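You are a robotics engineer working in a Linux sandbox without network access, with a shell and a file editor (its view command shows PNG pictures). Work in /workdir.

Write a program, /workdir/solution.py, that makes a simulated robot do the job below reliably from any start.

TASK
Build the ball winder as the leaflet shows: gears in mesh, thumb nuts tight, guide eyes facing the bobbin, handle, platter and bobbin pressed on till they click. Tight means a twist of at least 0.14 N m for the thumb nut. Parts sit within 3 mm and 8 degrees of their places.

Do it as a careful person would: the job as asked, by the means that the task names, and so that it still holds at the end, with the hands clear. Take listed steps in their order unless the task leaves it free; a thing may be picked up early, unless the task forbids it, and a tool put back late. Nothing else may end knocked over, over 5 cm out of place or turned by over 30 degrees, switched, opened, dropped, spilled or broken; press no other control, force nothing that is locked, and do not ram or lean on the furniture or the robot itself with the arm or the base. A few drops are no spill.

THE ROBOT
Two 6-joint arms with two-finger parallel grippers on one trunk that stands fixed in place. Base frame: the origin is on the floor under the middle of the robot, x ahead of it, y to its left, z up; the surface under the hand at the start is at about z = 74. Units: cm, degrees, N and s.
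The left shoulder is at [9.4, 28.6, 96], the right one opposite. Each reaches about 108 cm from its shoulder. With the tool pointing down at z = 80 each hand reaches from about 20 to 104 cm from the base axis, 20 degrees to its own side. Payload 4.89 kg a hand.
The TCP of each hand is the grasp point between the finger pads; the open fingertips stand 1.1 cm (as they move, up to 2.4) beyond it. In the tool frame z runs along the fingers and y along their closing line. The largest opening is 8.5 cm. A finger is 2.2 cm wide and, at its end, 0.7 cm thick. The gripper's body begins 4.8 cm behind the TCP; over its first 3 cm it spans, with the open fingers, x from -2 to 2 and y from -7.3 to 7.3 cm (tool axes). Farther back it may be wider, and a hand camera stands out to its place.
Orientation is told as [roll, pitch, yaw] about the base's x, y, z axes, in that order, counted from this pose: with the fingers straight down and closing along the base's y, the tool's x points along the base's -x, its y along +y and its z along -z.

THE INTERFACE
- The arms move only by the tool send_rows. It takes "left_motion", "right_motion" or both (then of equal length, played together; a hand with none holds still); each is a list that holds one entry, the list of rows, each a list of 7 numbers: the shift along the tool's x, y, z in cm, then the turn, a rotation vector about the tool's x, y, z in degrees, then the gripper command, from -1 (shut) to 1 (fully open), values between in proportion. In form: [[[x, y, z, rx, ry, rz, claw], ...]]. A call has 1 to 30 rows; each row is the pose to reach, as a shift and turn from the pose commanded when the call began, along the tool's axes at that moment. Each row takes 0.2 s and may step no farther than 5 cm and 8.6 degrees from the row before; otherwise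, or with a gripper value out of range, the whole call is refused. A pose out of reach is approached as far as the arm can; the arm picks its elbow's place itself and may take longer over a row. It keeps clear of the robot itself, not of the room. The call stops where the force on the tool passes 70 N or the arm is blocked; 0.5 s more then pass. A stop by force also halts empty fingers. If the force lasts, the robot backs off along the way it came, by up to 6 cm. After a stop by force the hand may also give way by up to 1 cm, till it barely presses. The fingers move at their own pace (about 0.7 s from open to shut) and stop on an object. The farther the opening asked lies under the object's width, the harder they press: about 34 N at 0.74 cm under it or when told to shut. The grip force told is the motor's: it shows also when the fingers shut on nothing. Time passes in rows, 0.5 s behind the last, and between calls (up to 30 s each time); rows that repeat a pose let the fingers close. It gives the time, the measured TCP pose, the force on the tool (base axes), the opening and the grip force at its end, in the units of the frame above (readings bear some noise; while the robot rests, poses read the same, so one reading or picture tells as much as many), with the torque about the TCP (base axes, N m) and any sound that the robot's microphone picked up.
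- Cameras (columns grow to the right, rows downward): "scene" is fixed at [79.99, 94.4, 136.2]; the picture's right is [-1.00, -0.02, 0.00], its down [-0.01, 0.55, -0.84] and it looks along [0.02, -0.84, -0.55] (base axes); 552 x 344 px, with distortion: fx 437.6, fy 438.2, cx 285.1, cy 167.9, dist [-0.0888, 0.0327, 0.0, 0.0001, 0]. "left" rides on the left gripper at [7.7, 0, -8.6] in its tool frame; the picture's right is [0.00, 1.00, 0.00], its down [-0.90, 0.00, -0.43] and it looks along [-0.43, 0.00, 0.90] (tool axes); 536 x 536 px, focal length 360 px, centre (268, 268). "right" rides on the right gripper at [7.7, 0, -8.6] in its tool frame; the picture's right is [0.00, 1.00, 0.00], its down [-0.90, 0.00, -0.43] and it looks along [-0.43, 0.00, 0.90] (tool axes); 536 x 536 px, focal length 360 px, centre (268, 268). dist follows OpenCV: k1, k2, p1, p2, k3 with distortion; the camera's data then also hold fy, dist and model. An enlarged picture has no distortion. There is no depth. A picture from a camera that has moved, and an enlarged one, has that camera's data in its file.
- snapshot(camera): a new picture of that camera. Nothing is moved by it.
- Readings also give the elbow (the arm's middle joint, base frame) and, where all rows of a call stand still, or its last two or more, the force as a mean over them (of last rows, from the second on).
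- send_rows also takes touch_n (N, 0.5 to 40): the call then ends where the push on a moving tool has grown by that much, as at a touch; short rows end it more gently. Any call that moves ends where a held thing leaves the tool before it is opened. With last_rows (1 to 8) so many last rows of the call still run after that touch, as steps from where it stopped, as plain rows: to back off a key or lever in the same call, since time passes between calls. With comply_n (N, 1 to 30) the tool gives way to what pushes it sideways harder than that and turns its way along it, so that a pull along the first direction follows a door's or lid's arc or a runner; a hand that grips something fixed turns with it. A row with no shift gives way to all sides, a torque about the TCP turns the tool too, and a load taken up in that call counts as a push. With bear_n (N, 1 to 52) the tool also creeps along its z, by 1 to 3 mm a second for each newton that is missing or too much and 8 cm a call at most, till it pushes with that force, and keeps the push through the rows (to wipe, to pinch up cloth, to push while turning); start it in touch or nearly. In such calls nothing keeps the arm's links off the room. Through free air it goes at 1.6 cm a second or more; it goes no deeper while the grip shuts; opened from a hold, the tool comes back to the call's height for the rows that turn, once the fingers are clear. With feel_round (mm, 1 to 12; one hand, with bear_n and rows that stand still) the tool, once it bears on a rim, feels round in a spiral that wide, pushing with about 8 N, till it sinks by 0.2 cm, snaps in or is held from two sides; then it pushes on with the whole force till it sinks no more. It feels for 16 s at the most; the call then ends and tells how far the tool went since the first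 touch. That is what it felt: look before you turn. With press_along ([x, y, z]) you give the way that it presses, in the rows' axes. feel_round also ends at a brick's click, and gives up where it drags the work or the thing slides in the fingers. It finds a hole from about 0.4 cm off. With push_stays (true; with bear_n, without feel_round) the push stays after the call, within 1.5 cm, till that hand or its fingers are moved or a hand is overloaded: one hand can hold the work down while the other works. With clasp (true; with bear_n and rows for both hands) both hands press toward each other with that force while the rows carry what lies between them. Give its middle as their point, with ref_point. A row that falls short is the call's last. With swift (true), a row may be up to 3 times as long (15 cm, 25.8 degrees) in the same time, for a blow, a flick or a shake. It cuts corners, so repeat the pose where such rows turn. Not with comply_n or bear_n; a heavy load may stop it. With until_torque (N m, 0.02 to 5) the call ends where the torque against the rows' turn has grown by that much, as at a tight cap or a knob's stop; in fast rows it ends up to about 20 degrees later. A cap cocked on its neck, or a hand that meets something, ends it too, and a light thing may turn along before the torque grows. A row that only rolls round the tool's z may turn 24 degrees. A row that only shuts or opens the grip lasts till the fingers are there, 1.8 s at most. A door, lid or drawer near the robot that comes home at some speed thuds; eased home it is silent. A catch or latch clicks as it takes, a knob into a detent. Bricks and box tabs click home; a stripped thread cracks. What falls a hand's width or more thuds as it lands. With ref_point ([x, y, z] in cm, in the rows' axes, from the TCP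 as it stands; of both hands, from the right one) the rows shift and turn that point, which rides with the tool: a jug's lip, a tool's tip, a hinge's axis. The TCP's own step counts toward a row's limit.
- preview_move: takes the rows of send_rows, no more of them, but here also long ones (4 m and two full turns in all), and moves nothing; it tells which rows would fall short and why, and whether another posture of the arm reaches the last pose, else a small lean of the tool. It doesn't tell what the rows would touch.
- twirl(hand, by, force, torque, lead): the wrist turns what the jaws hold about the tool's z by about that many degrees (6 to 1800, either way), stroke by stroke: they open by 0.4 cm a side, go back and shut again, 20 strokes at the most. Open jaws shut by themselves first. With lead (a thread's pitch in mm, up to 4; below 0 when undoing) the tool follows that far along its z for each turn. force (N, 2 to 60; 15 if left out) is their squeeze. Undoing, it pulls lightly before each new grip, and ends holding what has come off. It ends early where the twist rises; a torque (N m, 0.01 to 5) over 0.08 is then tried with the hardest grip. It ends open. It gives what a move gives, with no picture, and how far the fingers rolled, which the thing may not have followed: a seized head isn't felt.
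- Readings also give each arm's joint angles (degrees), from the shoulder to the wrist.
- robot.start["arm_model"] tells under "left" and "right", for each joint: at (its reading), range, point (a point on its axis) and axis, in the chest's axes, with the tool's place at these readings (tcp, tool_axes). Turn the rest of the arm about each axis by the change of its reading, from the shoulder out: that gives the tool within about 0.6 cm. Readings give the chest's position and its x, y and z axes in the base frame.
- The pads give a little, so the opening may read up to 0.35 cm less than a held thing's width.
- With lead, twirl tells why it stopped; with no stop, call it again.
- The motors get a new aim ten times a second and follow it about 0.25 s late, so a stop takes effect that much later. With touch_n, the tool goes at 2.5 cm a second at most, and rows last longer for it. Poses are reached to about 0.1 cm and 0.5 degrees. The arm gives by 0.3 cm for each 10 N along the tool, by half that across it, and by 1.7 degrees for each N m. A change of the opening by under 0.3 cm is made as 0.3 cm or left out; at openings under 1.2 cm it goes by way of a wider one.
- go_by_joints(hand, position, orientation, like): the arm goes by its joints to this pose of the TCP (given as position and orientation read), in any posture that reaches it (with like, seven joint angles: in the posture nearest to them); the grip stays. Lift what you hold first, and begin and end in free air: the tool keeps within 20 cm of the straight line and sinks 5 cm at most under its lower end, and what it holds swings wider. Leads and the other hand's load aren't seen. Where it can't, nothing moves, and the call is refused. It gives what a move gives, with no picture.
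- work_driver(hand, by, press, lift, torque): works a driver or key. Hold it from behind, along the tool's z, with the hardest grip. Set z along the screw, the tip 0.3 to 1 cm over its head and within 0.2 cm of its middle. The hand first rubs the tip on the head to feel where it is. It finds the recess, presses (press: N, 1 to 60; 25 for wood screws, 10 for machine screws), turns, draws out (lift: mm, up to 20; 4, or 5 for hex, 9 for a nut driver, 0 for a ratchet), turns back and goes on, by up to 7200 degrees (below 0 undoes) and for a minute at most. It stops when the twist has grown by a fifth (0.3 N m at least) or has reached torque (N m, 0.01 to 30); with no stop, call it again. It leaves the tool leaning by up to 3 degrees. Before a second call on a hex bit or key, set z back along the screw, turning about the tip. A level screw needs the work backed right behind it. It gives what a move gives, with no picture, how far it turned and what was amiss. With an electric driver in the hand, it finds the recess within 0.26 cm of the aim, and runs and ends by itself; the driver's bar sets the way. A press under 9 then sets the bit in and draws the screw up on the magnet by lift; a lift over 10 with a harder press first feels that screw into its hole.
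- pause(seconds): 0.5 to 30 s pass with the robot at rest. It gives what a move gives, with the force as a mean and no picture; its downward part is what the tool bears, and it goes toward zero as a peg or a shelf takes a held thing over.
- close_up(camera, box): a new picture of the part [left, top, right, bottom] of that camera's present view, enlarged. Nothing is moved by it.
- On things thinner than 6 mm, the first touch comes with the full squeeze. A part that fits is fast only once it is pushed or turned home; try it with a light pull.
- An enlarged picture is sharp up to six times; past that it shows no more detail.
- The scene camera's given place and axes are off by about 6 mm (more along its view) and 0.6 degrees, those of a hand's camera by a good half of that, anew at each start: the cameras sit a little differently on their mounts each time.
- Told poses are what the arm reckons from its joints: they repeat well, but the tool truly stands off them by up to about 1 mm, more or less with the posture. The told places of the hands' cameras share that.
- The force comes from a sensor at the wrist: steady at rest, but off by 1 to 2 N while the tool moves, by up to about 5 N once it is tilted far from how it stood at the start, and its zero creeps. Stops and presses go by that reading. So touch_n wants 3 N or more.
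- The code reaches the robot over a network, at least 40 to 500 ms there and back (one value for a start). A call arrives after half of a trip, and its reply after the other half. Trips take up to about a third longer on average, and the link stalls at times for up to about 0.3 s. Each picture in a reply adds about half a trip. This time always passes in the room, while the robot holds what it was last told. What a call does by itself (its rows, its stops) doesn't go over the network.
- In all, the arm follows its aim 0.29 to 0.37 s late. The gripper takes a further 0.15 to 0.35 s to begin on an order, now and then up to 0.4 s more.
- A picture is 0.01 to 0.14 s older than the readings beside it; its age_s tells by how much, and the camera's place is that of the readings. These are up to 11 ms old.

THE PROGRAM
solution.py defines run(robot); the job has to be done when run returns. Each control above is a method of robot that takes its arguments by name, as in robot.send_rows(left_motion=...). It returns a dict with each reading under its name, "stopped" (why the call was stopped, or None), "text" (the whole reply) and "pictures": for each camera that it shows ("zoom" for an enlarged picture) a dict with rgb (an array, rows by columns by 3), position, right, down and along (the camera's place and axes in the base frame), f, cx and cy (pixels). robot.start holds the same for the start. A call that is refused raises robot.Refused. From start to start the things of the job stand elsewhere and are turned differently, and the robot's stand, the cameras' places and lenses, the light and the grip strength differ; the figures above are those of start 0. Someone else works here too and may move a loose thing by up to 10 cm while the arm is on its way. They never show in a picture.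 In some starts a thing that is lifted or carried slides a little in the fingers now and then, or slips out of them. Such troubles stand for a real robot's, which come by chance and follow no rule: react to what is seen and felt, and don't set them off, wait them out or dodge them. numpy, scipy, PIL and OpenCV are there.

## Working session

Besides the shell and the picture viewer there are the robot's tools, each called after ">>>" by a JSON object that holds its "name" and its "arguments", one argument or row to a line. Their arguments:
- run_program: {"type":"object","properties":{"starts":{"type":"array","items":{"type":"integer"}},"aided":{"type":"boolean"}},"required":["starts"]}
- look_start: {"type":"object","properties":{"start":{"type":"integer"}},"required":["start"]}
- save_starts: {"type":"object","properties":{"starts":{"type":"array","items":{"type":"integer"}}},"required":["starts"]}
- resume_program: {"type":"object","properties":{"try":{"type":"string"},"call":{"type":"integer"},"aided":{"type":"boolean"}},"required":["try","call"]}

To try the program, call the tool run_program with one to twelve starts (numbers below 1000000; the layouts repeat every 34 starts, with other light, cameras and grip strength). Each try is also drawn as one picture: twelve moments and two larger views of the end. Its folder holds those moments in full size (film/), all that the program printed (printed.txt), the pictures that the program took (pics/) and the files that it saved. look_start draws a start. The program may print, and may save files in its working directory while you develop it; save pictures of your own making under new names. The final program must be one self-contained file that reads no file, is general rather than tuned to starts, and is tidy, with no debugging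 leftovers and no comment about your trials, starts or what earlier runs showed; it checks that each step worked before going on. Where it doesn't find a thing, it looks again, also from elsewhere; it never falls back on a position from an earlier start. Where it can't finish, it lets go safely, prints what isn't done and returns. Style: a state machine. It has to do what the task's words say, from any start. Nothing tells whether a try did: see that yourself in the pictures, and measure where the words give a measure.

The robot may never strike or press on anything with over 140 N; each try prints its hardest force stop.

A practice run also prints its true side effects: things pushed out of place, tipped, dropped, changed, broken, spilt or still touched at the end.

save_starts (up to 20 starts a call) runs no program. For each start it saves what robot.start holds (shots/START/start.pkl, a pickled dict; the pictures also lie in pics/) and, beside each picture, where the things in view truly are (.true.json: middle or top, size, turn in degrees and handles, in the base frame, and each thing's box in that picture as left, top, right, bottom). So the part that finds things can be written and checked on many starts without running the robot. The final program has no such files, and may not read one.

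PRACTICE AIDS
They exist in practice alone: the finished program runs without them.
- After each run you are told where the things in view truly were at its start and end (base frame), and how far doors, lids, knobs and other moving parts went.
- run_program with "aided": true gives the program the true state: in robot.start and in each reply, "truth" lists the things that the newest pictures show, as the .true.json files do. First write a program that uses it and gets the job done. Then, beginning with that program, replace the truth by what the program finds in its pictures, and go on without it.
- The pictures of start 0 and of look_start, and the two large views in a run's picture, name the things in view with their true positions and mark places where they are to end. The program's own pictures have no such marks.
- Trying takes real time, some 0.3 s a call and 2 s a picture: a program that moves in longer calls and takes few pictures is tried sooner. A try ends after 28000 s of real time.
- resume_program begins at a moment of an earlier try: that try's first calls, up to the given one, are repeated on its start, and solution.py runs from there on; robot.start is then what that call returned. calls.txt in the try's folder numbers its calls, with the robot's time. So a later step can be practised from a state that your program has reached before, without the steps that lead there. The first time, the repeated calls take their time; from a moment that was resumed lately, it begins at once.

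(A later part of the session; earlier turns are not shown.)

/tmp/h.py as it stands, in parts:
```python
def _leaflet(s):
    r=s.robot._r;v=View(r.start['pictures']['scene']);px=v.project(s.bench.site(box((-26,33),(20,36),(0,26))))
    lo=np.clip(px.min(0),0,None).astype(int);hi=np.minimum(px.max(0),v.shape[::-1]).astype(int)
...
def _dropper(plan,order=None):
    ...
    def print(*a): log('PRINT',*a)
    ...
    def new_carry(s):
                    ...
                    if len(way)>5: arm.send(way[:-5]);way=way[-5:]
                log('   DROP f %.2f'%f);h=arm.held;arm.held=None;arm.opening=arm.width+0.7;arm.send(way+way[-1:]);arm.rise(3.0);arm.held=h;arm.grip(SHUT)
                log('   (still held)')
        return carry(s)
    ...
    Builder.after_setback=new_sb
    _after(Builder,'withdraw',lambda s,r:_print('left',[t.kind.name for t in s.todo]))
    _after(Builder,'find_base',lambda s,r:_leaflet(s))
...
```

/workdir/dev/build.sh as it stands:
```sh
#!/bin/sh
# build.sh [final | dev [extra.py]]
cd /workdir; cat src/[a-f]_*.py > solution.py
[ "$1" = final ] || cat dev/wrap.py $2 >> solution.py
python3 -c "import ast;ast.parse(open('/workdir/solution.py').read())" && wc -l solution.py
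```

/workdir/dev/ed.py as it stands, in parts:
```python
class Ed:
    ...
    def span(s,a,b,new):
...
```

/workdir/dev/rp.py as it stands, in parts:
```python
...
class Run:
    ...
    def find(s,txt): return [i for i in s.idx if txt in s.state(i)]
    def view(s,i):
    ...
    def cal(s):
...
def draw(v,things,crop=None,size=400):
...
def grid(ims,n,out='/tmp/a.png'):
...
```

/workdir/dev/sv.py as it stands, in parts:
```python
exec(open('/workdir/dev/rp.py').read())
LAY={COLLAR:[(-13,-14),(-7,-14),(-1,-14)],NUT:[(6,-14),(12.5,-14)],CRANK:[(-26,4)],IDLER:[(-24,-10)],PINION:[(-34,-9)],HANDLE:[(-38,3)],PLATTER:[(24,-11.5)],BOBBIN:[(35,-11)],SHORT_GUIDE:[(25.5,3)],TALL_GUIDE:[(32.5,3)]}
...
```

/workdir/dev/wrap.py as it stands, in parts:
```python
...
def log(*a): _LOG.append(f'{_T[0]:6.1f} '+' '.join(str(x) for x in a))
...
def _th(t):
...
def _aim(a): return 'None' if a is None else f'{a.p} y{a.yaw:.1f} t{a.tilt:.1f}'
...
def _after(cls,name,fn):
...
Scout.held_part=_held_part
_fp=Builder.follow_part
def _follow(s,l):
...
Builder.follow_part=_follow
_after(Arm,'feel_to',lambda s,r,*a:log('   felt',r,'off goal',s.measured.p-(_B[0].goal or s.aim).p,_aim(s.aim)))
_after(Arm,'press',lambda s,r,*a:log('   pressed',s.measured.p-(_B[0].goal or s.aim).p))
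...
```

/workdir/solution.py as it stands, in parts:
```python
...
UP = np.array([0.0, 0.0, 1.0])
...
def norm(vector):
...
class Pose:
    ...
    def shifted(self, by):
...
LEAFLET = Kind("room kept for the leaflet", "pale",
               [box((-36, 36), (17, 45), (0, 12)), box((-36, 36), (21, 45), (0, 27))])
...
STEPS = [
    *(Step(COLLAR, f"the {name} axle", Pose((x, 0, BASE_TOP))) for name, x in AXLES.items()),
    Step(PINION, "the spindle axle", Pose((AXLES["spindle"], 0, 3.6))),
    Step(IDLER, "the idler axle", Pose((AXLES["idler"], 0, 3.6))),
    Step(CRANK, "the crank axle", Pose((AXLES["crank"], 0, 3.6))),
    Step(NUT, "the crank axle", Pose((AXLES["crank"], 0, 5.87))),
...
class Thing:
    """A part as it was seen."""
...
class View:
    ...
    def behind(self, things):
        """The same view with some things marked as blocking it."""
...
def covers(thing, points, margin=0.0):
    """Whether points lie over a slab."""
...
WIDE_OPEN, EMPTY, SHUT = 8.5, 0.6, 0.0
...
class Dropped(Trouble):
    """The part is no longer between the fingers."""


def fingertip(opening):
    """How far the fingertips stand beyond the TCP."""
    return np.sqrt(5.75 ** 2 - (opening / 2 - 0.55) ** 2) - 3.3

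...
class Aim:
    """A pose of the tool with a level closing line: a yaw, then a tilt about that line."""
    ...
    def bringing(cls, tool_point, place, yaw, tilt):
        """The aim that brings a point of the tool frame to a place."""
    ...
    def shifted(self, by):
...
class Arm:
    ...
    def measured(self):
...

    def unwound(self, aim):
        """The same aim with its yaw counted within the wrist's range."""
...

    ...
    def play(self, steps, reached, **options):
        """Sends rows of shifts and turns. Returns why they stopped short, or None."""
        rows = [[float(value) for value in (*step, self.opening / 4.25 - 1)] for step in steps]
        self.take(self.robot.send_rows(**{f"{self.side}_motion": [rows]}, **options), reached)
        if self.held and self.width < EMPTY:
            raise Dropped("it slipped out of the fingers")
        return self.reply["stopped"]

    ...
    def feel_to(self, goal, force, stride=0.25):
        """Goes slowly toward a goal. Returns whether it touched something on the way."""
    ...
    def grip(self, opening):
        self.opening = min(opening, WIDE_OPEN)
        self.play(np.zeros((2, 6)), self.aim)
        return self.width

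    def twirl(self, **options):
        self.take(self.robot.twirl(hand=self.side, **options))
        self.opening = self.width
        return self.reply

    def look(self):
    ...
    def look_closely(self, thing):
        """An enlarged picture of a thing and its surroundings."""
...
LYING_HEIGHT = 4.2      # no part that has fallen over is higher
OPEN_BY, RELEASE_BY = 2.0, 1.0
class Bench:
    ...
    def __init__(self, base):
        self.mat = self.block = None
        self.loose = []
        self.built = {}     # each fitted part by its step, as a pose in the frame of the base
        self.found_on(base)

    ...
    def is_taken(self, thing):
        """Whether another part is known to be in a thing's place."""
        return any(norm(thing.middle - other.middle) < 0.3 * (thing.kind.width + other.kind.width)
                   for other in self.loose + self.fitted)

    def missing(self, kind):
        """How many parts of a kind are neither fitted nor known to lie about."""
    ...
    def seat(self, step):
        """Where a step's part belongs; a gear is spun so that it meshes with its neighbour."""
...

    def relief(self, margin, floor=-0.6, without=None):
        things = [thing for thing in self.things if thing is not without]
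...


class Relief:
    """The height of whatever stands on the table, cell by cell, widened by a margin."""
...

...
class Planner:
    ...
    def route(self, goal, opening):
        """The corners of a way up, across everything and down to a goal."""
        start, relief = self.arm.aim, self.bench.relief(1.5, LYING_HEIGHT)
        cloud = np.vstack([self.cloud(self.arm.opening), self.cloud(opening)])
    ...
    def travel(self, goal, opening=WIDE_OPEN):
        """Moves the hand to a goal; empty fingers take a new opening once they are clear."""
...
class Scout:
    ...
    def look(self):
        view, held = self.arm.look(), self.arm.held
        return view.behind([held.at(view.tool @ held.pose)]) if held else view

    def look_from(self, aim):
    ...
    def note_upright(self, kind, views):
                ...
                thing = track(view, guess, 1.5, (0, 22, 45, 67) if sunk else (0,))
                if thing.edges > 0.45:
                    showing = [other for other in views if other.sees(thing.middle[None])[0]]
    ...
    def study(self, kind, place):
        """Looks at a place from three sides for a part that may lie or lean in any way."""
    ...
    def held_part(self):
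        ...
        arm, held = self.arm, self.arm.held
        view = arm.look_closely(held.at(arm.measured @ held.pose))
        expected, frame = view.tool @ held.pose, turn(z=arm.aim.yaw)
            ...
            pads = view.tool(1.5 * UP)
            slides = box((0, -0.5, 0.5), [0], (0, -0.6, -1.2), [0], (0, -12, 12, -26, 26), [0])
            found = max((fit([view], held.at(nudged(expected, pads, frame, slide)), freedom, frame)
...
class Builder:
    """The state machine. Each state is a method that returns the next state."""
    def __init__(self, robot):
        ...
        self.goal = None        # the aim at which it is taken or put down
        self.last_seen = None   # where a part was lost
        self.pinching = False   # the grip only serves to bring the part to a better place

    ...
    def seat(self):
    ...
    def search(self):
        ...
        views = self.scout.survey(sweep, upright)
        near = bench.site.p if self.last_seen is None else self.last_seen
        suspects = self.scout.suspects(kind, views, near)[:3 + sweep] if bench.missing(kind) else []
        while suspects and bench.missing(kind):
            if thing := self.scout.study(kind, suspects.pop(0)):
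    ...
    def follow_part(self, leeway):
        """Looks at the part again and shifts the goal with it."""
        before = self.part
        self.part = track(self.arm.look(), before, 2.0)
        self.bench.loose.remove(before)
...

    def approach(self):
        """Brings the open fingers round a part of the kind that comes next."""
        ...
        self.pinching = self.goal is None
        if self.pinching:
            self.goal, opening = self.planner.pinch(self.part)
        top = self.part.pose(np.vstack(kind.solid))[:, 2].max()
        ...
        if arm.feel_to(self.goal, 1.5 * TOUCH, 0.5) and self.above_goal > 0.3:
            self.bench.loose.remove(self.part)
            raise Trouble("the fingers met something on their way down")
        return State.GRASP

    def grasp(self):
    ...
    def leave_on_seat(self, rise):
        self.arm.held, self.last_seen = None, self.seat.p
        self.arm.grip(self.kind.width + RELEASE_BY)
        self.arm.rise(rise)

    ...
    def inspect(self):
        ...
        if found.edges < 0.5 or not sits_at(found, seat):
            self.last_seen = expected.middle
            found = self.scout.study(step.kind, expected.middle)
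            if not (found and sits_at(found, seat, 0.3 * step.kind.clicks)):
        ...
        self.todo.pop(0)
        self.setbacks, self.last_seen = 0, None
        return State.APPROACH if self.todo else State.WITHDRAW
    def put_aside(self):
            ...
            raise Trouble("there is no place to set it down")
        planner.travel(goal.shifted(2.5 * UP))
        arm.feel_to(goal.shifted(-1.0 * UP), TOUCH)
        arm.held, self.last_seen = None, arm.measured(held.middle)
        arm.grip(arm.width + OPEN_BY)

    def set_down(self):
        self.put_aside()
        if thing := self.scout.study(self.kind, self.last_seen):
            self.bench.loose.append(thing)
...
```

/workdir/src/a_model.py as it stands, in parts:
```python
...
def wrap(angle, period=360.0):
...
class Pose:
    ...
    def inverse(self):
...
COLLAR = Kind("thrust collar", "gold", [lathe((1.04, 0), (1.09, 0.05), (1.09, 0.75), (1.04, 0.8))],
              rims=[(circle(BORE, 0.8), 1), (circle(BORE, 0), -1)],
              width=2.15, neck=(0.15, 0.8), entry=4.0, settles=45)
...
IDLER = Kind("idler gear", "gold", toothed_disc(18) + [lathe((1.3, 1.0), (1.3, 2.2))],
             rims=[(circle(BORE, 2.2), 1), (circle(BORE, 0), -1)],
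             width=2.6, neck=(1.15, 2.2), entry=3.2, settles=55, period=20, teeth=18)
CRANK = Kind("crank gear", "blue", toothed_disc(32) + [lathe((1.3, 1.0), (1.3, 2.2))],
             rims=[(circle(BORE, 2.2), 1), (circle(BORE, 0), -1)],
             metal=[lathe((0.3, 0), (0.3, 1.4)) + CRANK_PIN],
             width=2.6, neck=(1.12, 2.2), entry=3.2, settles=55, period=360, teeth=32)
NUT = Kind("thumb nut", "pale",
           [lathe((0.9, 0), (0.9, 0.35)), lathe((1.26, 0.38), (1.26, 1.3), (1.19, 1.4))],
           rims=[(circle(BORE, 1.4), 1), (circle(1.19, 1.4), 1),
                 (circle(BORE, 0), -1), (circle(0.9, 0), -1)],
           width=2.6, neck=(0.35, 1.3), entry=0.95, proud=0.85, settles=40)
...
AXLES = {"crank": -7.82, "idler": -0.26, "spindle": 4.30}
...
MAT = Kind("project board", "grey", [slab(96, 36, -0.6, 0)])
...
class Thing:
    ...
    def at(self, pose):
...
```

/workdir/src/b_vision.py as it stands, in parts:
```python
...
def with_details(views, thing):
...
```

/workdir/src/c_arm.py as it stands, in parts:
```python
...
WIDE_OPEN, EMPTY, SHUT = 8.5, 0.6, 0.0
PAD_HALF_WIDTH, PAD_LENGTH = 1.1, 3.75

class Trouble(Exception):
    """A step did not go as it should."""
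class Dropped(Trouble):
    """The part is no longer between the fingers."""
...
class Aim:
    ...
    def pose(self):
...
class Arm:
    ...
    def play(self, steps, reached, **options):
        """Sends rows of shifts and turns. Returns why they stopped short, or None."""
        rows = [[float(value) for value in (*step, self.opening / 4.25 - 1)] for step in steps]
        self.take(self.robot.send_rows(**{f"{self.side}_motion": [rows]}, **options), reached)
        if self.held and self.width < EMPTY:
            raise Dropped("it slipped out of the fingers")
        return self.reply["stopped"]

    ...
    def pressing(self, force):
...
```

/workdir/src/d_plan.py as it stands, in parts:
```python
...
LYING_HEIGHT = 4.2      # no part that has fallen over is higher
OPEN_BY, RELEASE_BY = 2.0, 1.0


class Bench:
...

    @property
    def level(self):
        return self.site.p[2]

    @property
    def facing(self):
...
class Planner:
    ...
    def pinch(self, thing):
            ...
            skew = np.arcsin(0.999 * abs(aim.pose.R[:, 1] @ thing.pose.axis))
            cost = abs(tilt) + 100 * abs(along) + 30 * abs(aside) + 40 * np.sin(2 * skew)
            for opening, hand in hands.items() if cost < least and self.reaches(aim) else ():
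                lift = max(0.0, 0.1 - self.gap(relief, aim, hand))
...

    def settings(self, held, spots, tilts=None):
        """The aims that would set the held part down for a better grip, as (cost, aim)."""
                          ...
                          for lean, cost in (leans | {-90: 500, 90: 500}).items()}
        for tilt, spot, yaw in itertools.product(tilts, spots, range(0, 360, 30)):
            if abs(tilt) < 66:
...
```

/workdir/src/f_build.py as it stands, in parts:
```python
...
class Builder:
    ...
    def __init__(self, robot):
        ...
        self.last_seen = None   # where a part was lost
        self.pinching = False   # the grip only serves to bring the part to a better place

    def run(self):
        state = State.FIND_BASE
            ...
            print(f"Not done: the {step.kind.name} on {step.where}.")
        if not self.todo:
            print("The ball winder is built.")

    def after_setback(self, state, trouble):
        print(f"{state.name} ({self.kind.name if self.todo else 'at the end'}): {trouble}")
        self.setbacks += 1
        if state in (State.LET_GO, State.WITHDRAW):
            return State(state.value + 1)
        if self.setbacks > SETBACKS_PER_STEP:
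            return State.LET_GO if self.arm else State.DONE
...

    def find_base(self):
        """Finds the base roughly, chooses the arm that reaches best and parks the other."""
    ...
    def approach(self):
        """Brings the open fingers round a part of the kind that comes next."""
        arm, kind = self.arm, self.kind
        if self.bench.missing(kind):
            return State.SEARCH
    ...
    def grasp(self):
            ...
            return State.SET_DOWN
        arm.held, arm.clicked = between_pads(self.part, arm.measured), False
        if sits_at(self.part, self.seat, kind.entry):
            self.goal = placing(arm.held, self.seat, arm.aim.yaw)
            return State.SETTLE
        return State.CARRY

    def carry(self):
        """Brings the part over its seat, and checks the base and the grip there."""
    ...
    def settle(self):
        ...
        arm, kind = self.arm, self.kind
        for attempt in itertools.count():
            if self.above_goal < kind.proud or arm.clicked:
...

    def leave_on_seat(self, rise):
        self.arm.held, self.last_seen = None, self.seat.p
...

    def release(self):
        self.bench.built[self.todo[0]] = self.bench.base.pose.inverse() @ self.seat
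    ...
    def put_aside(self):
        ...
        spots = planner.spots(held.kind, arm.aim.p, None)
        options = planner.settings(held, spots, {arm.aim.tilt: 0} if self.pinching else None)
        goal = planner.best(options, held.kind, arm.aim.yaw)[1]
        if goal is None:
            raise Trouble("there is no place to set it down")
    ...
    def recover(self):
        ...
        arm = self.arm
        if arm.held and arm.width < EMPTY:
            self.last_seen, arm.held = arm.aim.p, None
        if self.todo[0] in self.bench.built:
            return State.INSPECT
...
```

```bash
cd /workdir && cat > /tmp/e.py <<'E'
exec(open('/workdir/dev/ed.py').read())
with Ed('c_arm') as e:
    e("PAD_HALF_WIDTH, PAD_LENGTH","OPEN_BY, RELEASE_BY = 2.0, 1.0\nPAD_HALF_WIDTH, PAD_LENGTH")
    e('''        rows = [[float(value) for value in (*step, self.opening / 4.25 - 1)] for step in steps]
        self.take(self.robot.send_rows(**{f"{self.side}_motion": [rows]}, **options), reached)
        if self.held and self.width < EMPTY:
            raise Dropped("it slipped out of the fingers")
''','''        held, width = self.held, self.width
        rows = [[float(value) for value in (*step, self.opening / 4.25 - 1)] for step in steps]
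        self.take(self.robot.send_rows(**{f"{self.side}_motion": [rows]}, **options), reached)
        if held and (self.width < 0.7 * min(width, held.kind.width)
                     or "left the tool" in str(self.reply["stopped"])):
            self.held = None
            self.grip(held.kind.width + RELEASE_BY)     # they may have shut on an axle instead
            raise Dropped("it slipped out of the fingers")
''')
with Ed('d_plan') as e:
    e("OPEN_BY, RELEASE_BY = 2.0, 1.0\n","UPSIDE_DOWN = 120       # the lean beyond which a part has to be turned over\n")
    e('''            cost = abs(tilt) + 100 * abs(along) + 30 * abs(aside) + 40 * np.sin(2 * skew)
''','''            steep = tilt
            if thing.pose.lean > UPSIDE_DOWN:
                steep = 2 * slant(thing.at(aim.pose.inverse() @ thing.pose))
            cost = abs(steep) + 100 * abs(along) + 30 * abs(aside) + 40 * np.sin(2 * skew)
''')
    e.span('    def settings(self','        for tilt, spot, yaw in','''    def settings(self, held, spots, pinched=False):
        """The aims that would set the held part down for a better grip, as (cost, aim)."""
        kind, corners = held.kind, np.vstack(held.kind.solid)
        leans = {share * kind.settles: 200 + 30 * abs(share) for share in (0, -0.5, 0.5, -1, 1)}
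        leans |= {-90: 500, 90: 500}
        tilts = {wrap(slant(held) + lean): cost for lean, cost in leans.items()}
        if pinched and (self.arm.aim.pose @ held.pose).lean > UPSIDE_DOWN:
            tilts = {tilt: 4 * abs(wrap(slant(held) - tilt)) for tilt in range(-65, 66, 5)}
        elif pinched:
            tilts = {self.arm.aim.tilt: 0}
''')
with Ed('f_build') as e:
    e('''        self.pinching = False   # the grip only serves to bring the part to a better place
''','''        self.pinching = False   # the grip only serves to bring the part to a better place
        self.silent = set()     # the steps whose part was pushed hard without a click
''')
    e('''        if not self.todo:
            print("The ball winder is built.")
''','''        for step in self.silent:
            print(f"No click was heard from the {step.kind.name}.")
        if not self.todo and not self.silent:
            print("The ball winder is built.")
''')
    e('''        self.setbacks += 1
''','''        self.setbacks += 1
        if isinstance(trouble, Dropped):
            self.last_seen = self.arm.aim.p
''')
    e('''    def find_base(self):''','''    @property
    def caught(self):
        return self.above_goal > self.kind.proud and not self.arm.clicked

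    def find_base(self):''')
    e('''        arm.held, arm.clicked = between_pads(self.part, arm.measured), False
''','''        arm.held = between_pads(self.part, arm.measured)
''')
    e('''            return State.SETTLE
        return State.CARRY
''','''            return State.SETTLE
        arm.clicked = False
        return State.CARRY
''')
    e.span('''        for attempt in itertools.count():''','''    def leave_on_seat''','''        if self.caught:
            arm.press(NUDGE, min(1.0 + self.above_goal, 5.0))
        if self.caught:
            arm.held = self.scout.held_part() or arm.held
            self.goal = placing(arm.held, self.seat, self.goal.yaw)
        if self.caught and self.above_goal > kind.entry - 0.4:
            arm.press(NUDGE, 1.0, feel_round=5)
        rock = 200 / kind.teeth if kind.teeth else 3.0
        for _ in range(3):
            if self.caught and self.above_goal < kind.entry - 0.4:
                arm.send(self.turns(0, 0, rock, rock, -rock, -rock, 0, 0), **arm.pressing(NUDGE))
        if not self.caught:
            return State.SCREW if kind is NUT else State.PRESS
        if self.above_goal < kind.entry - 1.0:
            self.leave_on_seat(3.0)     # pulling it off again could lift the base
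        raise Trouble("it does not go down to its seat")

''')
    e.span('''        arm, kind = self.arm, self.kind
        if not kind.clicks:''','''    def release''','''        arm, step = self.arm, self.todo[0]
        if not step.kind.clicks:
            arm.press(10.0 if step.kind.tenon else TOUCH, 1.0)
            return State.RELEASE
        for force in CLICK_FORCES:
            arm.press(force, 2.4)
            if arm.clicked:
                self.silent.discard(step)
                return State.RELEASE
        if step in self.silent:
            return State.RELEASE
        self.silent.add(step)
        self.leave_on_seat(3.0)
        raise Trouble("it does not click")

''')
    e('''        if arm.held and arm.width < EMPTY:
            self.last_seen, arm.held = arm.aim.p, None
''','')
    e('''        options = planner.settings(held, spots, {arm.aim.tilt: 0} if self.pinching else None)
        goal = planner.best(options, held.kind, arm.aim.yaw)[1]
''','''        goal = planner.best(planner.settings(held, spots, self.pinching), held.kind, arm.aim.yaw)[1]
''')
E
cat dev/ed.py; python3 /tmp/e.py; grep -n "def settings" -A22 src/d_plan.py | tail -12
```

```text
class Ed:
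    def __init__(s,f): s.f=f'/workdir/src/{f}.py'
    def __enter__(s): s.t=open(s.f).read(); return s
    def __call__(s,a,b):
        assert s.t.count(a)==1,(a,s.t.count(a)); s.t=s.t.replace(a,b)
    def span(s,a,b,new):
        assert s.t.count(a)==1,(a,s.t.count(a)); i=s.t.index(a); j=s.t.index(b,i+1) if b else len(s.t); s.t=s.t[:i]+new+s.t[j:]
    def __exit__(s,e,*a):
        if e is None: open(s.f,'w').write(s.t)
279-            if abs(tilt) < 66:
280-                rest = Aim(np.zeros(3), yaw, tilt).pose @ held.pose
281-                place = spot - rest(kind.middle) * (1, 1, 0) - UP * rest(corners)[:, 2].min()
282-                away = rest.axis[:2] @ (spot - self.arm.root)[:2] / norm(spot - self.arm.root)
283-                yield tilts[tilt] + 20 * away + abs(tilt) / 2, Aim(place, yaw, tilt)
284-
285-    def best(self, options, kind, near_yaw, reliefs=None):
286-        """The best of some ways to put a part down, as (cost, aim); the aim may be None."""
287-        tight, wide = reliefs or (self.bench.relief(0.2), self.bench.relief(1.0))
288-        cloud = hand_points(kind.width + RELEASE_BY) - (0, 0, 0.15)
289-        best = np.inf, None
290-        for cost, aim in options:
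```

```bash
cd /workdir && cat > /tmp/e.py <<'E'
exec(open('/workdir/dev/ed.py').read())
with Ed('c_arm') as e:
    e('''    """The part is no longer between the fingers."""
''','''    """The part is no longer between the fingers."""

    def __init__(self, thing):
        super().__init__("it slipped out of the fingers")
        self.thing = thing
''')
    e('''            self.held = None
            self.grip(held.kind.width + RELEASE_BY)     # they may have shut on an axle instead
            raise Dropped("it slipped out of the fingers")
''','''            raise Dropped(self.release(held.kind.width + RELEASE_BY))
''')
    e('''        """Sends rows of shifts and turns. Returns why they stopped short, or None."""
''','''        """Sends rows of shifts and turns. Returns why they stopped short, or None.

        Fingers that lose their part are opened at once, for they may have shut on an axle.
        """
''')
    e('''        self.play(np.zeros((2, 6)), self.aim)
        return self.width
''','''        self.play(np.zeros((2, 6)), self.aim)

    def release(self, opening):
        """Lets go. Returns the part at the place where it was last held."""
        thing, self.held = self.carried, None
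        self.grip(opening)
        return thing
''')
    e('''    def unwound(self''','''    @property
    def carried(self):
        return self.held.at(self.measured @ self.held.pose)

    def unwound(self''')
with Ed('d_plan') as e:
    e('''        self.loose = []
        self.built''','''        self.loose = []
        self.lost = None    # a part that may have moved, at the place where it last was
        self.built''')
    e.span('''    def relief(self''','''class Relief''','''    def relief(self, margin, without=None):
        things = [thing for thing in self.things if thing is not without]
        return Relief(things + [Thing(LEAFLET, self.site)], self.level - 0.6, margin)

    def skyline(self):
        """The relief that the hand keeps above on its way."""
        things = self.things + [Thing(LEAFLET, self.site)] + ([self.lost] if self.lost else [])
        return Relief(things, self.level + LYING_HEIGHT, 1.5)


''')
    e.t=e.t.replace("self.bench.relief(1.5, LYING_HEIGHT)","self.bench.skyline()")
    e('''        return any(norm(thing.middle - other.middle) < 0.3 * (thing.kind.width + other.kind.width)
''','''        return any(norm(thing.middle - other.middle) < (thing.kind.width + other.kind.width) / 3.8
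''')
with Ed('e_scout') as e:
    e("if thing.edges > 0.45:","if thing.edges > 0.45 and not covers(bench.base, thing.middle):")
    e('''        view, held = self.arm.look(), self.arm.held
        return view.behind([held.at(view.tool @ held.pose)]) if held else view
''','''        view = self.arm.look()
        return view.behind([self.arm.carried]) if self.arm.held else view
''')
    e("arm.look_closely(held.at(arm.measured @ held.pose))","arm.look_closely(arm.carried)")
    e("(0, -0.6, -1.2), [0], (0, -12, 12, -26, 26), [0])","-0.6 * np.arange(5), [0], (0, -12, 12, -26, 26), [0])")
with Ed('f_build') as e:
    e("        self.last_seen = None   # where a part was lost\n","")
    e('''            self.last_seen = self.arm.aim.p
''','''            self.bench.lost = trouble.thing
        elif state in (State.APPROACH, State.GRASP) and self.part in self.bench.loose:
            self.bench.loose.remove(self.part)
            self.bench.lost = self.part
''')
    e.span('''        near = bench.site.p if''','''        while suspects and''','''        near = bench.lost.pose.p if bench.lost else bench.site.p
        suspects = self.scout.suspects(kind, views, near)[:3 + sweep] if bench.missing(kind) else []
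        if norm((near - self.seat.p)[:2]) < 2.0:
            suspects.insert(0, self.seat(kind.middle))
''')
    e.span('''        before = self.part
''','''    def approach''','''        before, found = self.part, track(self.arm.look(), self.part, 2.0)
        round_on_top = not before.kind.tenon and not 6 < before.pose.lean < 174
        swing = 0.0 if round_on_top else (found.pose @ before.pose.inverse()).heading
        if not found.sure or norm(found.middle - before.middle) > leeway or abs(swing) > 8:
            raise Trouble("it is no longer where it was")
        self.goal = Aim.bringing(self.goal.pose.inverse()(before.middle), found.middle,
                                 self.goal.yaw + swing, self.goal.tilt)
        self.part.pose = found.pose

''')
    e('''            self.bench.loose.remove(self.part)
            raise Trouble("the fingers met''','''            raise Trouble("the fingers met''')
    e('''        self.bench.loose.remove(self.part)
        arm.grip(SHUT)
''','''        arm.grip(SHUT)
''')
    e('''        if self.pinching:
            arm.held = Thing''','''        self.bench.loose.remove(self.part)
        self.bench.lost = None
        if self.pinching:
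            arm.held = Thing''')
    e('''        self.arm.held, self.last_seen = None, self.seat.p
        self.arm.grip(self.kind.width + RELEASE_BY)
''','''        self.bench.lost = self.arm.release(self.kind.width + RELEASE_BY)
''')
    e("            self.last_seen = expected.middle\n","")
    e("self.setbacks, self.last_seen = 0, None","self.setbacks, bench.lost = 0, None")
    e('''        arm.held, self.last_seen = None, arm.measured(held.middle)
        arm.grip(arm.width + OPEN_BY)
''','''        self.bench.lost = arm.release(arm.width + OPEN_BY)
''')
    e("self.scout.study(self.kind, self.last_seen)","self.scout.study(self.kind, self.bench.lost.middle)")
    e("planner.travel(goal.shifted(2.5 * UP))","planner.travel(goal.shifted(3.5 * UP))")
s=open('/workdir/dev/wrap.py').read()
a=s.index("_fp=Builder.follow_part");b=s.index("_after(Arm,'feel_to'")
s=s[:a]+'''_TR=[None];_track=track
def track(*a):
    _TR[0]=_track(*a);return _TR[0]
_fp=Builder.follow_part
def _follow(s,l):
    try: _fp(s,l)
    finally: log('   follow',_th(_TR[0]),'goal',_aim(s.goal))
Builder.follow_part=_follow
'''+s[b:]
open('/workdir/dev/wrap.py','w').write(s)
E
python3 /tmp/e.py; grep -n "last_seen" src/*.py dev/*.py
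cat > dev/h_slip.py <<'E'
def _slipper(plan):
    """plan(rng) -> {step index: slips on the way down to the seat}"""
    global print
    def print(*a): log('PRINT',*a)
    init=Builder.__init__
    def new_init(s,robot):
        init(s,robot);s.rng=np.random.default_rng(int(robot.start['pictures']['scene']['rgb'].sum())%100000);s.slips=plan(s.rng);s.todo=[STEPS[i] for i in s.slips]
    Builder.__init__=new_init
    insert=Builder.insert
    def new_insert(s):
        i=STEPS.index(s.todo[0]);arm=s.arm
        if not s.slips[i]: return insert(s)
        s.slips[i]-=1;z=s.rng.uniform(s.kind.entry*.5,s.kind.entry+1.5);log('   DROP at %.2f of %.2f'%(z,s.kind.entry))
        arm.feel_to(s.goal.shifted(UP*z),TOUCH)
        h=arm.held;arm.held=None;arm.grip(arm.width+0.7);arm.held=h;arm.grip(SHUT)
        log('   (still held)')
        if s.rng.random()<.5: raise Dropped(arm.release(h.kind.width+RELEASE_BY))
        arm.feel_to(s.goal.shifted(-0.7*UP),TOUCH);return State.SETTLE
    Builder.insert=new_insert
    _after(Builder,'withdraw',lambda s,r:_print('left',[t.kind.name for t in s.todo],[t.kind.name for t in s.silent]))
E
(cat dev/h_slip.py; echo "def _hook(): _slipper(lambda rng:{i:int(i!=1) for i in range(13)})") > /tmp/h.py && dev/build.sh dev /tmp/h.py; python3 -m pyflakes solution.py 2>&1 | head
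```

```text
1893 solution.py
python3.13: No module named pyflakes
```

>>> {"name": "run_program", "arguments": {
  "starts": [120,121,122,123]
}}

```text
start 120: the program ran to its end; ended at 652 s after 307 calls; force stops 0; side effects: none; picture: runs/016_start120/film.png
truly, at the start (base frame, cm): winder base middle [83.1, 10.2, 78.0], turned -135.0 degrees; thrust collar middle [82.3, 29.3, 75.0], turned -135.0 degrees; thrust collar middle [78.1, 25.0, 75.0], turned -135.0 degrees; thrust collar middle [73.9, 20.7, 75.0], turned -135.0 degrees; crank gear middle [104.3, 25.8, 75.8], turned -135.0 degrees; idler gear middle [92.9, 34.3, 75.7], turned -135.0 degrees; spindle pinion middle [100.7, 40.7, 77.2], turned -135.0 degrees; short yarn guide middle [67.3, -10.0, 79.1], turned -135.0 degrees; tall yarn guide middle [62.4, -15.0, 81.1], turned -135.0 degrees; thumb nut middle [68.9, 15.8, 75.3], turned -135.0 degrees; thumb nut middle [64.4, 11.2, 75.3], turned -135.0 degrees; crank handle middle [112.0, 35.1, 77.3], turned -135.0 degrees; bobbin platter middle [58.1, 1.2, 76.0], turned -135.0 degrees; winder bobbin middle [50.7, -6.9, 78.7], turned -135.0 degrees; guide block middle [64.8, -12.5, 75.6], turned -135.0 degrees
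truly, at the end (base frame, cm): winder base middle [83.1, 10.2, 78.0], turned -135.0 degrees; crank gear middle [88.6, 15.7, 79.4], turned -134.0 degrees; idler gear middle [83.3, 10.4, 79.3], turned -129.0 degrees; spindle pinion middle [80.1, 7.1, 80.8], turned -130.0 degrees; short yarn guide middle [67.3, -10.0, 79.1], turned -135.0 degrees; tall yarn guide middle [62.4, -15.0, 81.1], turned -135.0 degrees; thumb nut middle [88.6, 15.8, 81.2], turned -127.0 degrees; thumb nut middle [64.4, 11.2, 75.3], turned -135.0 degrees; crank handle middle [112.0, 35.1, 77.3], turned -135.0 degrees; bobbin platter middle [58.1, 1.2, 76.0], turned -135.0 degrees; grey project board middle [81.0, 12.3, 74.3], turned -135.0 degrees; winder leaflet middle [102.4, -12.0, 87.3], turned -133.0 degrees; guide block middle [64.8, -12.5, 75.6], turned -135.0 degrees
cpu 75

start 121: the program ran to its end; ended at 748 s after 312 calls; force stops 0; side effects: none; picture: runs/016_start121/film.png
truly, at the start (base frame, cm): winder base middle [82.4, 9.8, 78.0], turned -136.0 degrees; thrust collar middle [81.9, 28.9, 75.0], turned -136.0 degrees; thrust collar middle [77.6, 24.7, 75.0], turned -136.0 degrees; thrust collar middle [73.4, 20.5, 75.0], turned -136.0 degrees; crank gear middle [103.8, 25.1, 75.8], turned -136.0 degrees; idler gear middle [92.6, 33.7, 75.7], turned -136.0 degrees; spindle pinion middle [100.5, 40.0, 77.2], turned -136.0 degrees; short yarn guide middle [66.3, -10.1, 79.1], turned -136.0 degrees; tall yarn guide middle [61.2, -15.0, 81.1], turned -136.0 degrees; thumb nut middle [68.3, 15.7, 75.3], turned -136.0 degrees; thumb nut middle [63.7, 11.1, 75.3], turned -136.0 degrees; crank handle middle [111.7, 34.2, 77.3], turned -136.0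 degrees; bobbin platter middle [57.2, 1.3, 76.0], turned -136.0 degrees; winder bobbin middle [49.7, -6.7, 78.7], turned -136.0 degrees; guide block middle [63.8, -12.6, 75.6], turned -136.0 degrees; grey project board middle [80.3, 12.0, 74.3], turned -136.0 degrees
truly, at the end (base frame, cm): winder base middle [82.4, 9.8, 78.0], turned -136.0 degrees; thrust collar middle [79.3, 6.8, 77.8], turned -153.0 degrees; crank gear middle [88.0, 15.3, 79.4], turned -134.0 degrees; idler gear middle [82.6, 10.0, 79.3], turned -130.0 degrees; spindle pinion middle [79.3, 6.8, 80.8], turned -130.0 degrees; short yarn guide middle [66.3, -10.1, 79.1], turned -136.0 degrees; tall yarn guide middle [61.2, -15.0, 81.1], turned -136.0 degrees; thumb nut middle [88.0, 15.3, 81.2], turned -134.0 degrees; crank handle middle [111.7, 34.2, 77.3], turned -136.0 degrees; winder bobbin middle [49.7, -6.7, 78.7], turned -136.0 degrees; grey project board middle [80.3, 12.0, 74.3], turned -136.0 degrees; winder leaflet middle [111.8, -2.5, 87.3], turned -133.0 degrees; guide block middle [63.8, -12.6, 75.6], turned -136.0 degrees
cpu 76

start 122: the program ran to its end; ended at 763 s after 343 calls; force stops 0; side effects: none; picture: runs/016_start122/film.png
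truly, at the start (base frame, cm): winder base middle [84.2, 11.9, 78.0], turned -135.0 degrees; thrust collar middle [83.5, 31.0, 75.0], turned -135.0 degrees; thrust collar middle [79.3, 26.8, 75.0], turned -135.0 degrees; thrust collar middle [75.0, 22.5, 75.0], turned -135.0 degrees; crank gear middle [105.4, 27.5, 75.8], turned -135.0 degrees; idler gear middle [94.1, 36.0, 75.7], turned -135.0 degrees; spindle pinion middle [101.9, 42.3, 77.2], turned -135.0 degrees; short yarn guide middle [68.3, -8.2, 79.1], turned -135.0 degrees; tall yarn guide middle [63.4, -13.2, 81.1], turned -135.0 degrees; thumb nut middle [70.1, 17.6, 75.3], turned -135.0 degrees; thumb nut middle [65.5, 13.0, 75.3], turned -135.0 degrees; crank handle middle [113.2, 36.7, 77.3], turned -135.0 degrees; bobbin platter middle [59.1, 3.1, 76.0], turned -135.0 degrees; winder bobbin middle [51.7, -5.0, 78.7], turned -135.0 degrees; guide block middle [65.8, -10.7, 75.6], turned -135.0 degrees
truly, at the end (base frame, cm): winder base middle [84.2, 11.9, 78.0], turned -135.0 degrees; thrust collar middle [81.2, 8.9, 77.8], turned -134.0 degrees; crank gear middle [89.8, 17.4, 79.4], turned -131.0 degrees; idler gear middle [84.4, 12.1, 79.3], turned -131.0 degrees; spindle pinion middle [81.2, 8.8, 80.8], turned -160.0 degrees; short yarn guide middle [68.3, -8.2, 79.1], turned -135.0 degrees; tall yarn guide middle [63.4, -13.2, 81.1], turned -135.0 degrees; thumb nut middle [89.7, 17.4, 81.2], turned -136.0 degrees; thumb nut middle [65.5, 13.0, 75.3], turned -135.0 degrees; crank handle middle [113.2, 36.7, 77.3], turned -135.0 degrees; bobbin platter middle [59.1, 3.1, 76.0], turned -135.0 degrees; winder bobbin middle [51.7, -5.0, 78.7], turned -135.0 degrees; grey project board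 middle [82.1, 14.1, 74.3], turned -135.0 degrees; winder leaflet middle [111.8, -4.8, 87.3], turned -129.0 degrees; guide block middle [65.8, -10.7, 75.6], turned -135.0 degrees
cpu 92

start 123: the program ran to its end; ended at 723 s after 344 calls; force stops 0; side effects: none; picture: runs/016_start123/film.png
truly, at the start (base frame, cm): winder base middle [83.9, 11.1, 78.0], turned -135.0 degrees; thrust collar middle [83.2, 30.2, 75.0], turned -135.0 degrees; thrust collar middle [79.0, 26.0, 75.0], turned -135.0 degrees; thrust collar middle [74.8, 21.7, 75.0], turned -135.0 degrees; crank gear middle [105.2, 26.7, 75.8], turned -135.0 degrees; idler gear middle [93.8, 35.2, 75.7], turned -135.0 degrees; spindle pinion middle [101.6, 41.5, 77.2], turned -135.0 degrees; short yarn guide middle [68.0, -9.0, 79.1], turned -135.0 degrees; tall yarn guide middle [63.1, -14.0, 81.1], turned -135.0 degrees; thumb nut middle [69.8, 16.8, 75.3], turned -135.0 degrees; thumb nut middle [65.2, 12.2, 75.3], turned -135.0 degrees; crank handle middle [112.9, 35.9, 77.3], turned -135.0 degrees; bobbin platter middle [58.8, 2.3, 76.0], turned -135.0 degrees; winder bobbin middle [51.4, -5.9, 78.7], turned -135.0 degrees; guide block middle [65.6, -11.5, 75.6], turned -135.0 degrees; grey project board middle [81.8, 13.2, 74.3], turned -135.0 degrees
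truly, at the end (base frame, cm): winder base middle [83.9, 11.2, 78.0], turned -135.0 degrees; crank gear middle [89.5, 16.7, 79.4], turned -134.0 degrees; idler gear middle [84.1, 11.3, 79.3], turned -125.0 degrees; spindle pinion middle [80.9, 8.1, 80.8], turned -99.0 degrees; short yarn guide middle [68.0, -9.0, 79.1], turned -135.0 degrees; tall yarn guide middle [63.1, -14.0, 81.1], turned -135.0 degrees; thumb nut middle [89.4, 16.7, 81.2], turned -128.0 degrees; thumb nut middle [65.2, 12.2, 75.3], turned -135.0 degrees; crank handle middle [112.9, 35.9, 77.3], turned -135.0 degrees; winder bobbin middle [51.4, -5.9, 78.7], turned -135.0 degrees; grey project board middle [81.8, 13.3, 74.3], turned -135.0 degrees; winder leaflet middle [101.9, -15.0, 87.3], turned -126.0 degrees; guide block middle [65.6, -11.5, 75.6], turned -135.0 degrees
cpu 93
```

```bash
cd /workdir && tail -n 12 runs/016_start120/log.txt | cut -c1-200; for n in 120 121 122 123; do echo == $n; grep -E "DROP|still held|PRINT|anyhow|pinch|sits False" runs/016_start$n/log.txt | cut -c1-120 | head -40; done
```

```text
    ~~~~~~~~~~~~~~~~~~^^^^^
  File "solution.py", line 1695, in leave_on_seat
    self.bench.lost = self.arm.release(self.kind.width + RELEASE_BY)
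                      ~~~~~~~~~~~~~~~~^^^^^^^^^^^^^^^^^^^^^^^^^^^^^^
  File "solution.py", line 950, in release
    thing, self.held = self.carried, None
                       ^^^^^^^^^^^^
  File "solution.py", line 848, in carried
    return self.held.at(self.measured @ self.held.pose)
           ^^^^^^^^^^^^
AttributeError: 'NoneType' object has no attribute 'at'

== 120
  54.4    DROP at 5.10 of 4.00
  61.0 PRINT INSERT (thrust collar): it slipped out of the fingers
  90.7    anyhow thrust collar [-7.79 -0.    2.8 ] h92.9 l2.3 e0.81 f0.76
 153.1    DROP at 3.61 of 4.00
 161.4 PRINT INSERT (thrust collar): it slipped out of the fingers
 191.4    anyhow thrust collar [ 4.38 -0.03  2.8 ] h-163.3 l1.0 e0.83 f0.73
 225.4    DROP at 4.37 of 3.20
 231.7 PRINT INSERT (spindle pinion): it slipped out of the fingers
 262.2    anyhow spindle pinion [ 4.31 -0.01  3.59] h128.3 l0.1 e0.89 f0.87
 297.6    DROP at 3.96 of 3.20
 304.3 PRINT INSERT (idler gear): it slipped out of the fingers
 333.8    anyhow idler gear [-0.24 -0.02  4.56] h-14.4 l179.9 e0.78 f0.84
 345.8    anyhow idler gear [-0.23 -0.04  3.6 ] h-34.4 l0.7 e0.82 f0.84
 380.1    DROP at 3.29 of 3.20
 387.4 PRINT INSERT (crank gear): it slipped out of the fingers
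 417.4    anyhow crank gear [-7.79 -0.    4.61] h-111.9 l179.9 e0.85 f0.91
 430.8    anyhow crank gear [-7.8  0.   3.6] h0.5 l0.2 e0.85 f0.92
 467.7    DROP at 0.86 of 0.95
 473.8    (still held)
 652.4 PRINT Traceback (most recent call last):
== 121
  63.0    DROP at 2.04 of 4.00
  74.2 PRINT INSERT (thrust collar): it slipped out of the fingers
 108.9    anyhow thrust collar [-7.79 -0.01  2.81] h-39.4 l1.2 e0.84 f0.76
 179.8    DROP at 4.51 of 4.00
 188.1 PRINT INSERT (thrust collar): it slipped out of the fingers
 222.1    anyhow thrust collar [4.32 0.03 2.78] h164.8 l1.3 e0.83 f0.73
 262.6    DROP at 2.61 of 3.20
 271.9 PRINT INSERT (spindle pinion): it slipped out of the fingers
 307.1    anyhow spindle pinion [4.32 0.03 3.6 ] h125.9 l0.1 e0.89 f0.87
 348.2    DROP at 1.80 of 3.20
 359.1 PRINT INSERT (idler gear): it slipped out of the fingers
 394.0    anyhow idler gear [-0.28  0.01  3.61] h-51.4 l1.1 e0.82 f0.85
 435.2    DROP at 2.96 of 3.20
 444.5 PRINT INSERT (crank gear): it slipped out of the fingers
 480.0    anyhow crank gear [-7.82  0.04  3.58] h2.6 l0.2 e0.89 f0.92
 519.1    DROP at 0.50 of 0.95
 526.3    (still held)
 528.1 PRINT INSERT (thumb nut): it slipped out of the fingers
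 562.3    anyhow thumb nut [-7.82  0.02  6.62] h-133.7 l0.8 e0.85 f0.87
 748.0 PRINT Traceback (most recent call last):
== 122
  59.1    DROP at 2.93 of 4.00
  68.3 PRINT INSERT (thrust collar): it slipped out of the fingers
 102.1    anyhow thrust collar [-7.84  0.02  2.73] h-40.0 l1.1 e0.78 f0.72
 168.5    DROP at 2.43 of 4.00
 177.1 PRINT INSERT (thrust collar): it slipped out of the fingers
 209.2    anyhow thrust collar [ 4.32 -0.03  2.76] h-127.7 l1.6 e0.81 f0.74
 246.0    DROP at 2.53 of 3.20
 255.2 PRINT INSERT (spindle pinion): it slipped out of the fingers
 288.3    anyhow spindle pinion [4.3  0.01 3.53] h125.5 l0.1 e0.90 f0.89
 324.8    DROP at 2.06 of 3.20
 333.7 PRINT INSERT (idler gear): it slipped out of the fingers
 366.8    anyhow idler gear [-0.24 -0.01  3.55] h127.8 l0.1 e0.83 f0.84
 404.3 PRINT CARRY (crank gear): it slipped out of the fingers
 443.0    DROP at 4.48 of 3.20
 450.3 PRINT INSERT (crank gear): it slipped out of the fingers
 485.3    anyhow crank gear [-7.83  0.02  4.56] h-30.1 l179.8 e0.91 f0.92
 499.3    anyhow crank gear [-7.84  0.01  3.57] h3.7 l0.1 e0.93 f0.92
 537.0    DROP at 0.99 of 0.95
 543.5    (still held)
 545.1 PRINT INSERT (thumb nut): it slipped out of the fingers
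 578.5    anyhow thumb nut [-7.81  0.    6.6 ] h73.6 l0.4 e0.87 f0.87
 763.2 PRINT Traceback (most recent call last):
== 123
  55.8    DROP at 4.60 of 4.00
  63.0 PRINT INSERT (thrust collar): it slipped out of the fingers
  94.3    anyhow thrust collar [-7.78 -0.01  2.84] h-38.4 l2.0 e0.82 f0.69
 132.9 PRINT INSERT (thrust collar): it slipped out of the fingers
 163.4    anyhow thrust collar [-0.29  0.01  2.85] h-22.7 l1.6 e0.78 f0.70
 196.5    DROP at 4.34 of 4.00
 203.8 PRINT INSERT (thrust collar): it slipped out of the fingers
 233.5    anyhow thrust collar [4.31 0.   2.83] h133.0 l1.3 e0.75 f0.69
 268.3    DROP at 3.36 of 3.20
 275.8 PRINT INSERT (spindle pinion): it slipped out of the fingers
 307.9    anyhow spindle pinion [4.32 0.01 3.6 ] h129.1 l0.2 e0.77 f0.85
 343.3    DROP at 1.88 of 3.20
 351.7 PRINT INSERT (idler gear): it slipped out of the fingers
 382.0    anyhow idler gear [-0.24  0.02  3.65] h64.0 l1.3 e0.73 f0.83
 415.9    DROP at 3.28 of 3.20
 423.4 PRINT INSERT (crank gear): it slipped out of the fingers
 453.1    anyhow crank gear [-7.82  0.03  4.62] h-111.2 l179.5 e0.83 f0.91
 466.4    anyhow crank gear [-7.82  0.03  4.63] h-122.4 l179.7 e0.77 f0.91
 466.4 PRINT SEARCH (crank gear): it is not in sight
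 503.6    anyhow crank gear [-7.8   0.03  3.63] h1.3 l0.5 e0.80 f0.91
 538.0    DROP at 0.80 of 0.95
 543.9    (still held)
 723.4 PRINT Traceback (most recent call last):
```

```bash
cd /workdir && cat > /tmp/e.py <<'E'
exec(open('/workdir/dev/ed.py').read())
with Ed('b_vision') as e:
    e('''def fit_anyhow(views, kind, place, known):
    """The pose of a part that may lie or lean in any way, from several views of its place."""
''','''def rests(thing, known):
    """Whether a part's lowest point is level with the top of a thing beneath it."""
    low = thing.pose(np.vstack(thing.kind.solid))[:, 2].min()
    return any(abs(low - other.pose.p[2] - other.kind.height) < 0.25
               and norm((thing.middle - other.middle)[:2]) < other.kind.radius for other in known)


def fit_anyhow(views, kind, place, known):
    """The pose of a part that may lie or lean in any way, from several views of its place.

    A disc looks much the same either way up; there, what it rests on decides.
    """
''')
    e('''    return with_details(views, max(fits, key=lambda found: found.score))
''','''    best = max(fits, key=lambda found: found.score)
    twins = [found for found in fits
             if abs(found.pose.axis @ best.pose.axis) > 0.97 and found.score > best.score - 0.15]
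    best = max(twins, key=lambda twin:
               twin.score + 0.2 * rests(twin, known) + 0.1 * (twin.pose.lean < 60))
    return with_details(views, best)
''')
with Ed('f_build') as e:
    e('''        self.bench.lost = self.arm.release(self.kind.width + RELEASE_BY)
''','''        if self.arm.held:
            self.bench.lost = self.arm.release(self.kind.width + RELEASE_BY)
''')
E
python3 /tmp/e.py; grep -A3 twirl runs/016_start120/log.txt | cut -c1-250 | tail -8
cat > /tmp/q.py <<'E'
exec(open('/workdir/dev/rp.py').read())
for n,kinds in(('120',(IDLER,CRANK)),('122',(CRANK,NUT)),('123',(CRANK,))):
    r=Run('016_start'+n).cal();b=r.base
    known=[b,Thing(MAT,b.pose)]+[r.at(COLLAR,x,0,2.8) for x in AXLES.values()]
    for k in kinds:
        ids=r.find('SEARCH '+k.name);ids=ids[-10:] if n=='122' and k is CRANK else ids
        V=[r.view(i) for i in ids[4:7]];st=[s for s in STEPS if s.kind is k][0]
        t=fit_anyhow(V,k,(b.pose@st.seat)(k.middle),known);q=b.pose.inverse()@t.pose;print(n,k.name,q.p,q.lean,t.edges,t.fill)
E
python3 /tmp/q.py
```

```text
 551.1      #303 twirl {'by': 1800, 'force': 20, 'torque': 0.2, 'lead': 1.25} [88.61, 15.84, 83.57] F [0.0, -0.3, 0.6] w 3.88 ['fingers rolled: 960.0']
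 616.2      #305 twirl {'by': 1800, 'force': 20, 'torque': 0.2, 'lead': 1.25} [88.57, 15.84, 83.29] F [0.6, -0.5, 0.7] w 3.88 ['fingers rolled: 900.0']
 652.4      #307 twirl {'by': 1800, 'force': 20, 'torque': 0.2, 'lead': 1.25} [88.6, 15.79, 83.34] F [-0.2, -1.2, 0.6] w 3.92 ['fingers rolled: 207.0', 'stopped: the twist at the wrist rose to the torque asked for']
 652.4 #307 RELEASE thumb nut
 652.4 PRINT Traceback (most recent call last):
  File "solution.py", line 1869, in run
120 idler gear [-0.24 -0.02  4.56] 179.94875029682214 0.7840909090909091 0.83887225
120 crank gear [-7.79 -0.    3.6 ] 0.235787247136233 0.8452188006482982 0.9141648
122 crank gear [-7.83  0.02  3.56] 0.14644453597777154 0.9120521172638436 0.9219907
122 thumb nut [-7.81  0.01  6.6 ] 0.5044520469689426 0.8657844990548205 0.87457395
123 crank gear [-7.81  0.03  3.61] 0.5235749342078896 0.8289256198347107 0.91035396
```

```bash
cd /workdir && cat > /tmp/q.py <<'E'
exec(open('/workdir/dev/rp.py').read())
F=[];_fit=fit
def fit(*a,**k):
    r=_fit(*a,**k);F.append(r);return r
r=Run('016_start120').cal();b=r.base;k=IDLER
known=[b,Thing(MAT,b.pose)]+[r.at(COLLAR,x,0,2.8) for x in AXLES.values()]
ids=r.find('SEARCH '+k.name);F.clear()
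V=[r.view(i) for i in ids[4:7]];st=[s for s in STEPS if s.kind is k][0]
t=fit_anyhow(V,k,(b.pose@st.seat)(k.middle),known)
for f in F[1::2]:
    q=b.pose.inverse()@f.pose;print(q.p,round(q.lean),round(f.edges,2),round(f.fill,2))
grid([draw(v,[t],6) for v in V],3)
E
python3 /tmp/q.py
```

```text
[-0.6  -0.28  4.79] 164 0.4 0.66
[-0.69  0.    4.62] 177 0.43 0.64
[-0.71  0.04  3.52] 7 0.41 0.63
[-0.37 -0.29  3.47] 13 0.41 0.65
[-0.13 -0.24  4.7 ] 157 0.55 0.68
[-0.37  0.06  3.69] 24 0.44 0.66
[-0.24 -0.02  4.56] 180 0.78 0.84
[-1.06  0.43  2.94] 82 0.43 0.41
[-0.61  0.82  3.22] 75 0.42 0.38
[-0.2  -0.06  3.63] 44 0.39 0.55
[-0.67 -0.67  3.97] 100 0.43 0.42
[-0.33 -0.35  4.3 ] 60 0.42 0.51
```

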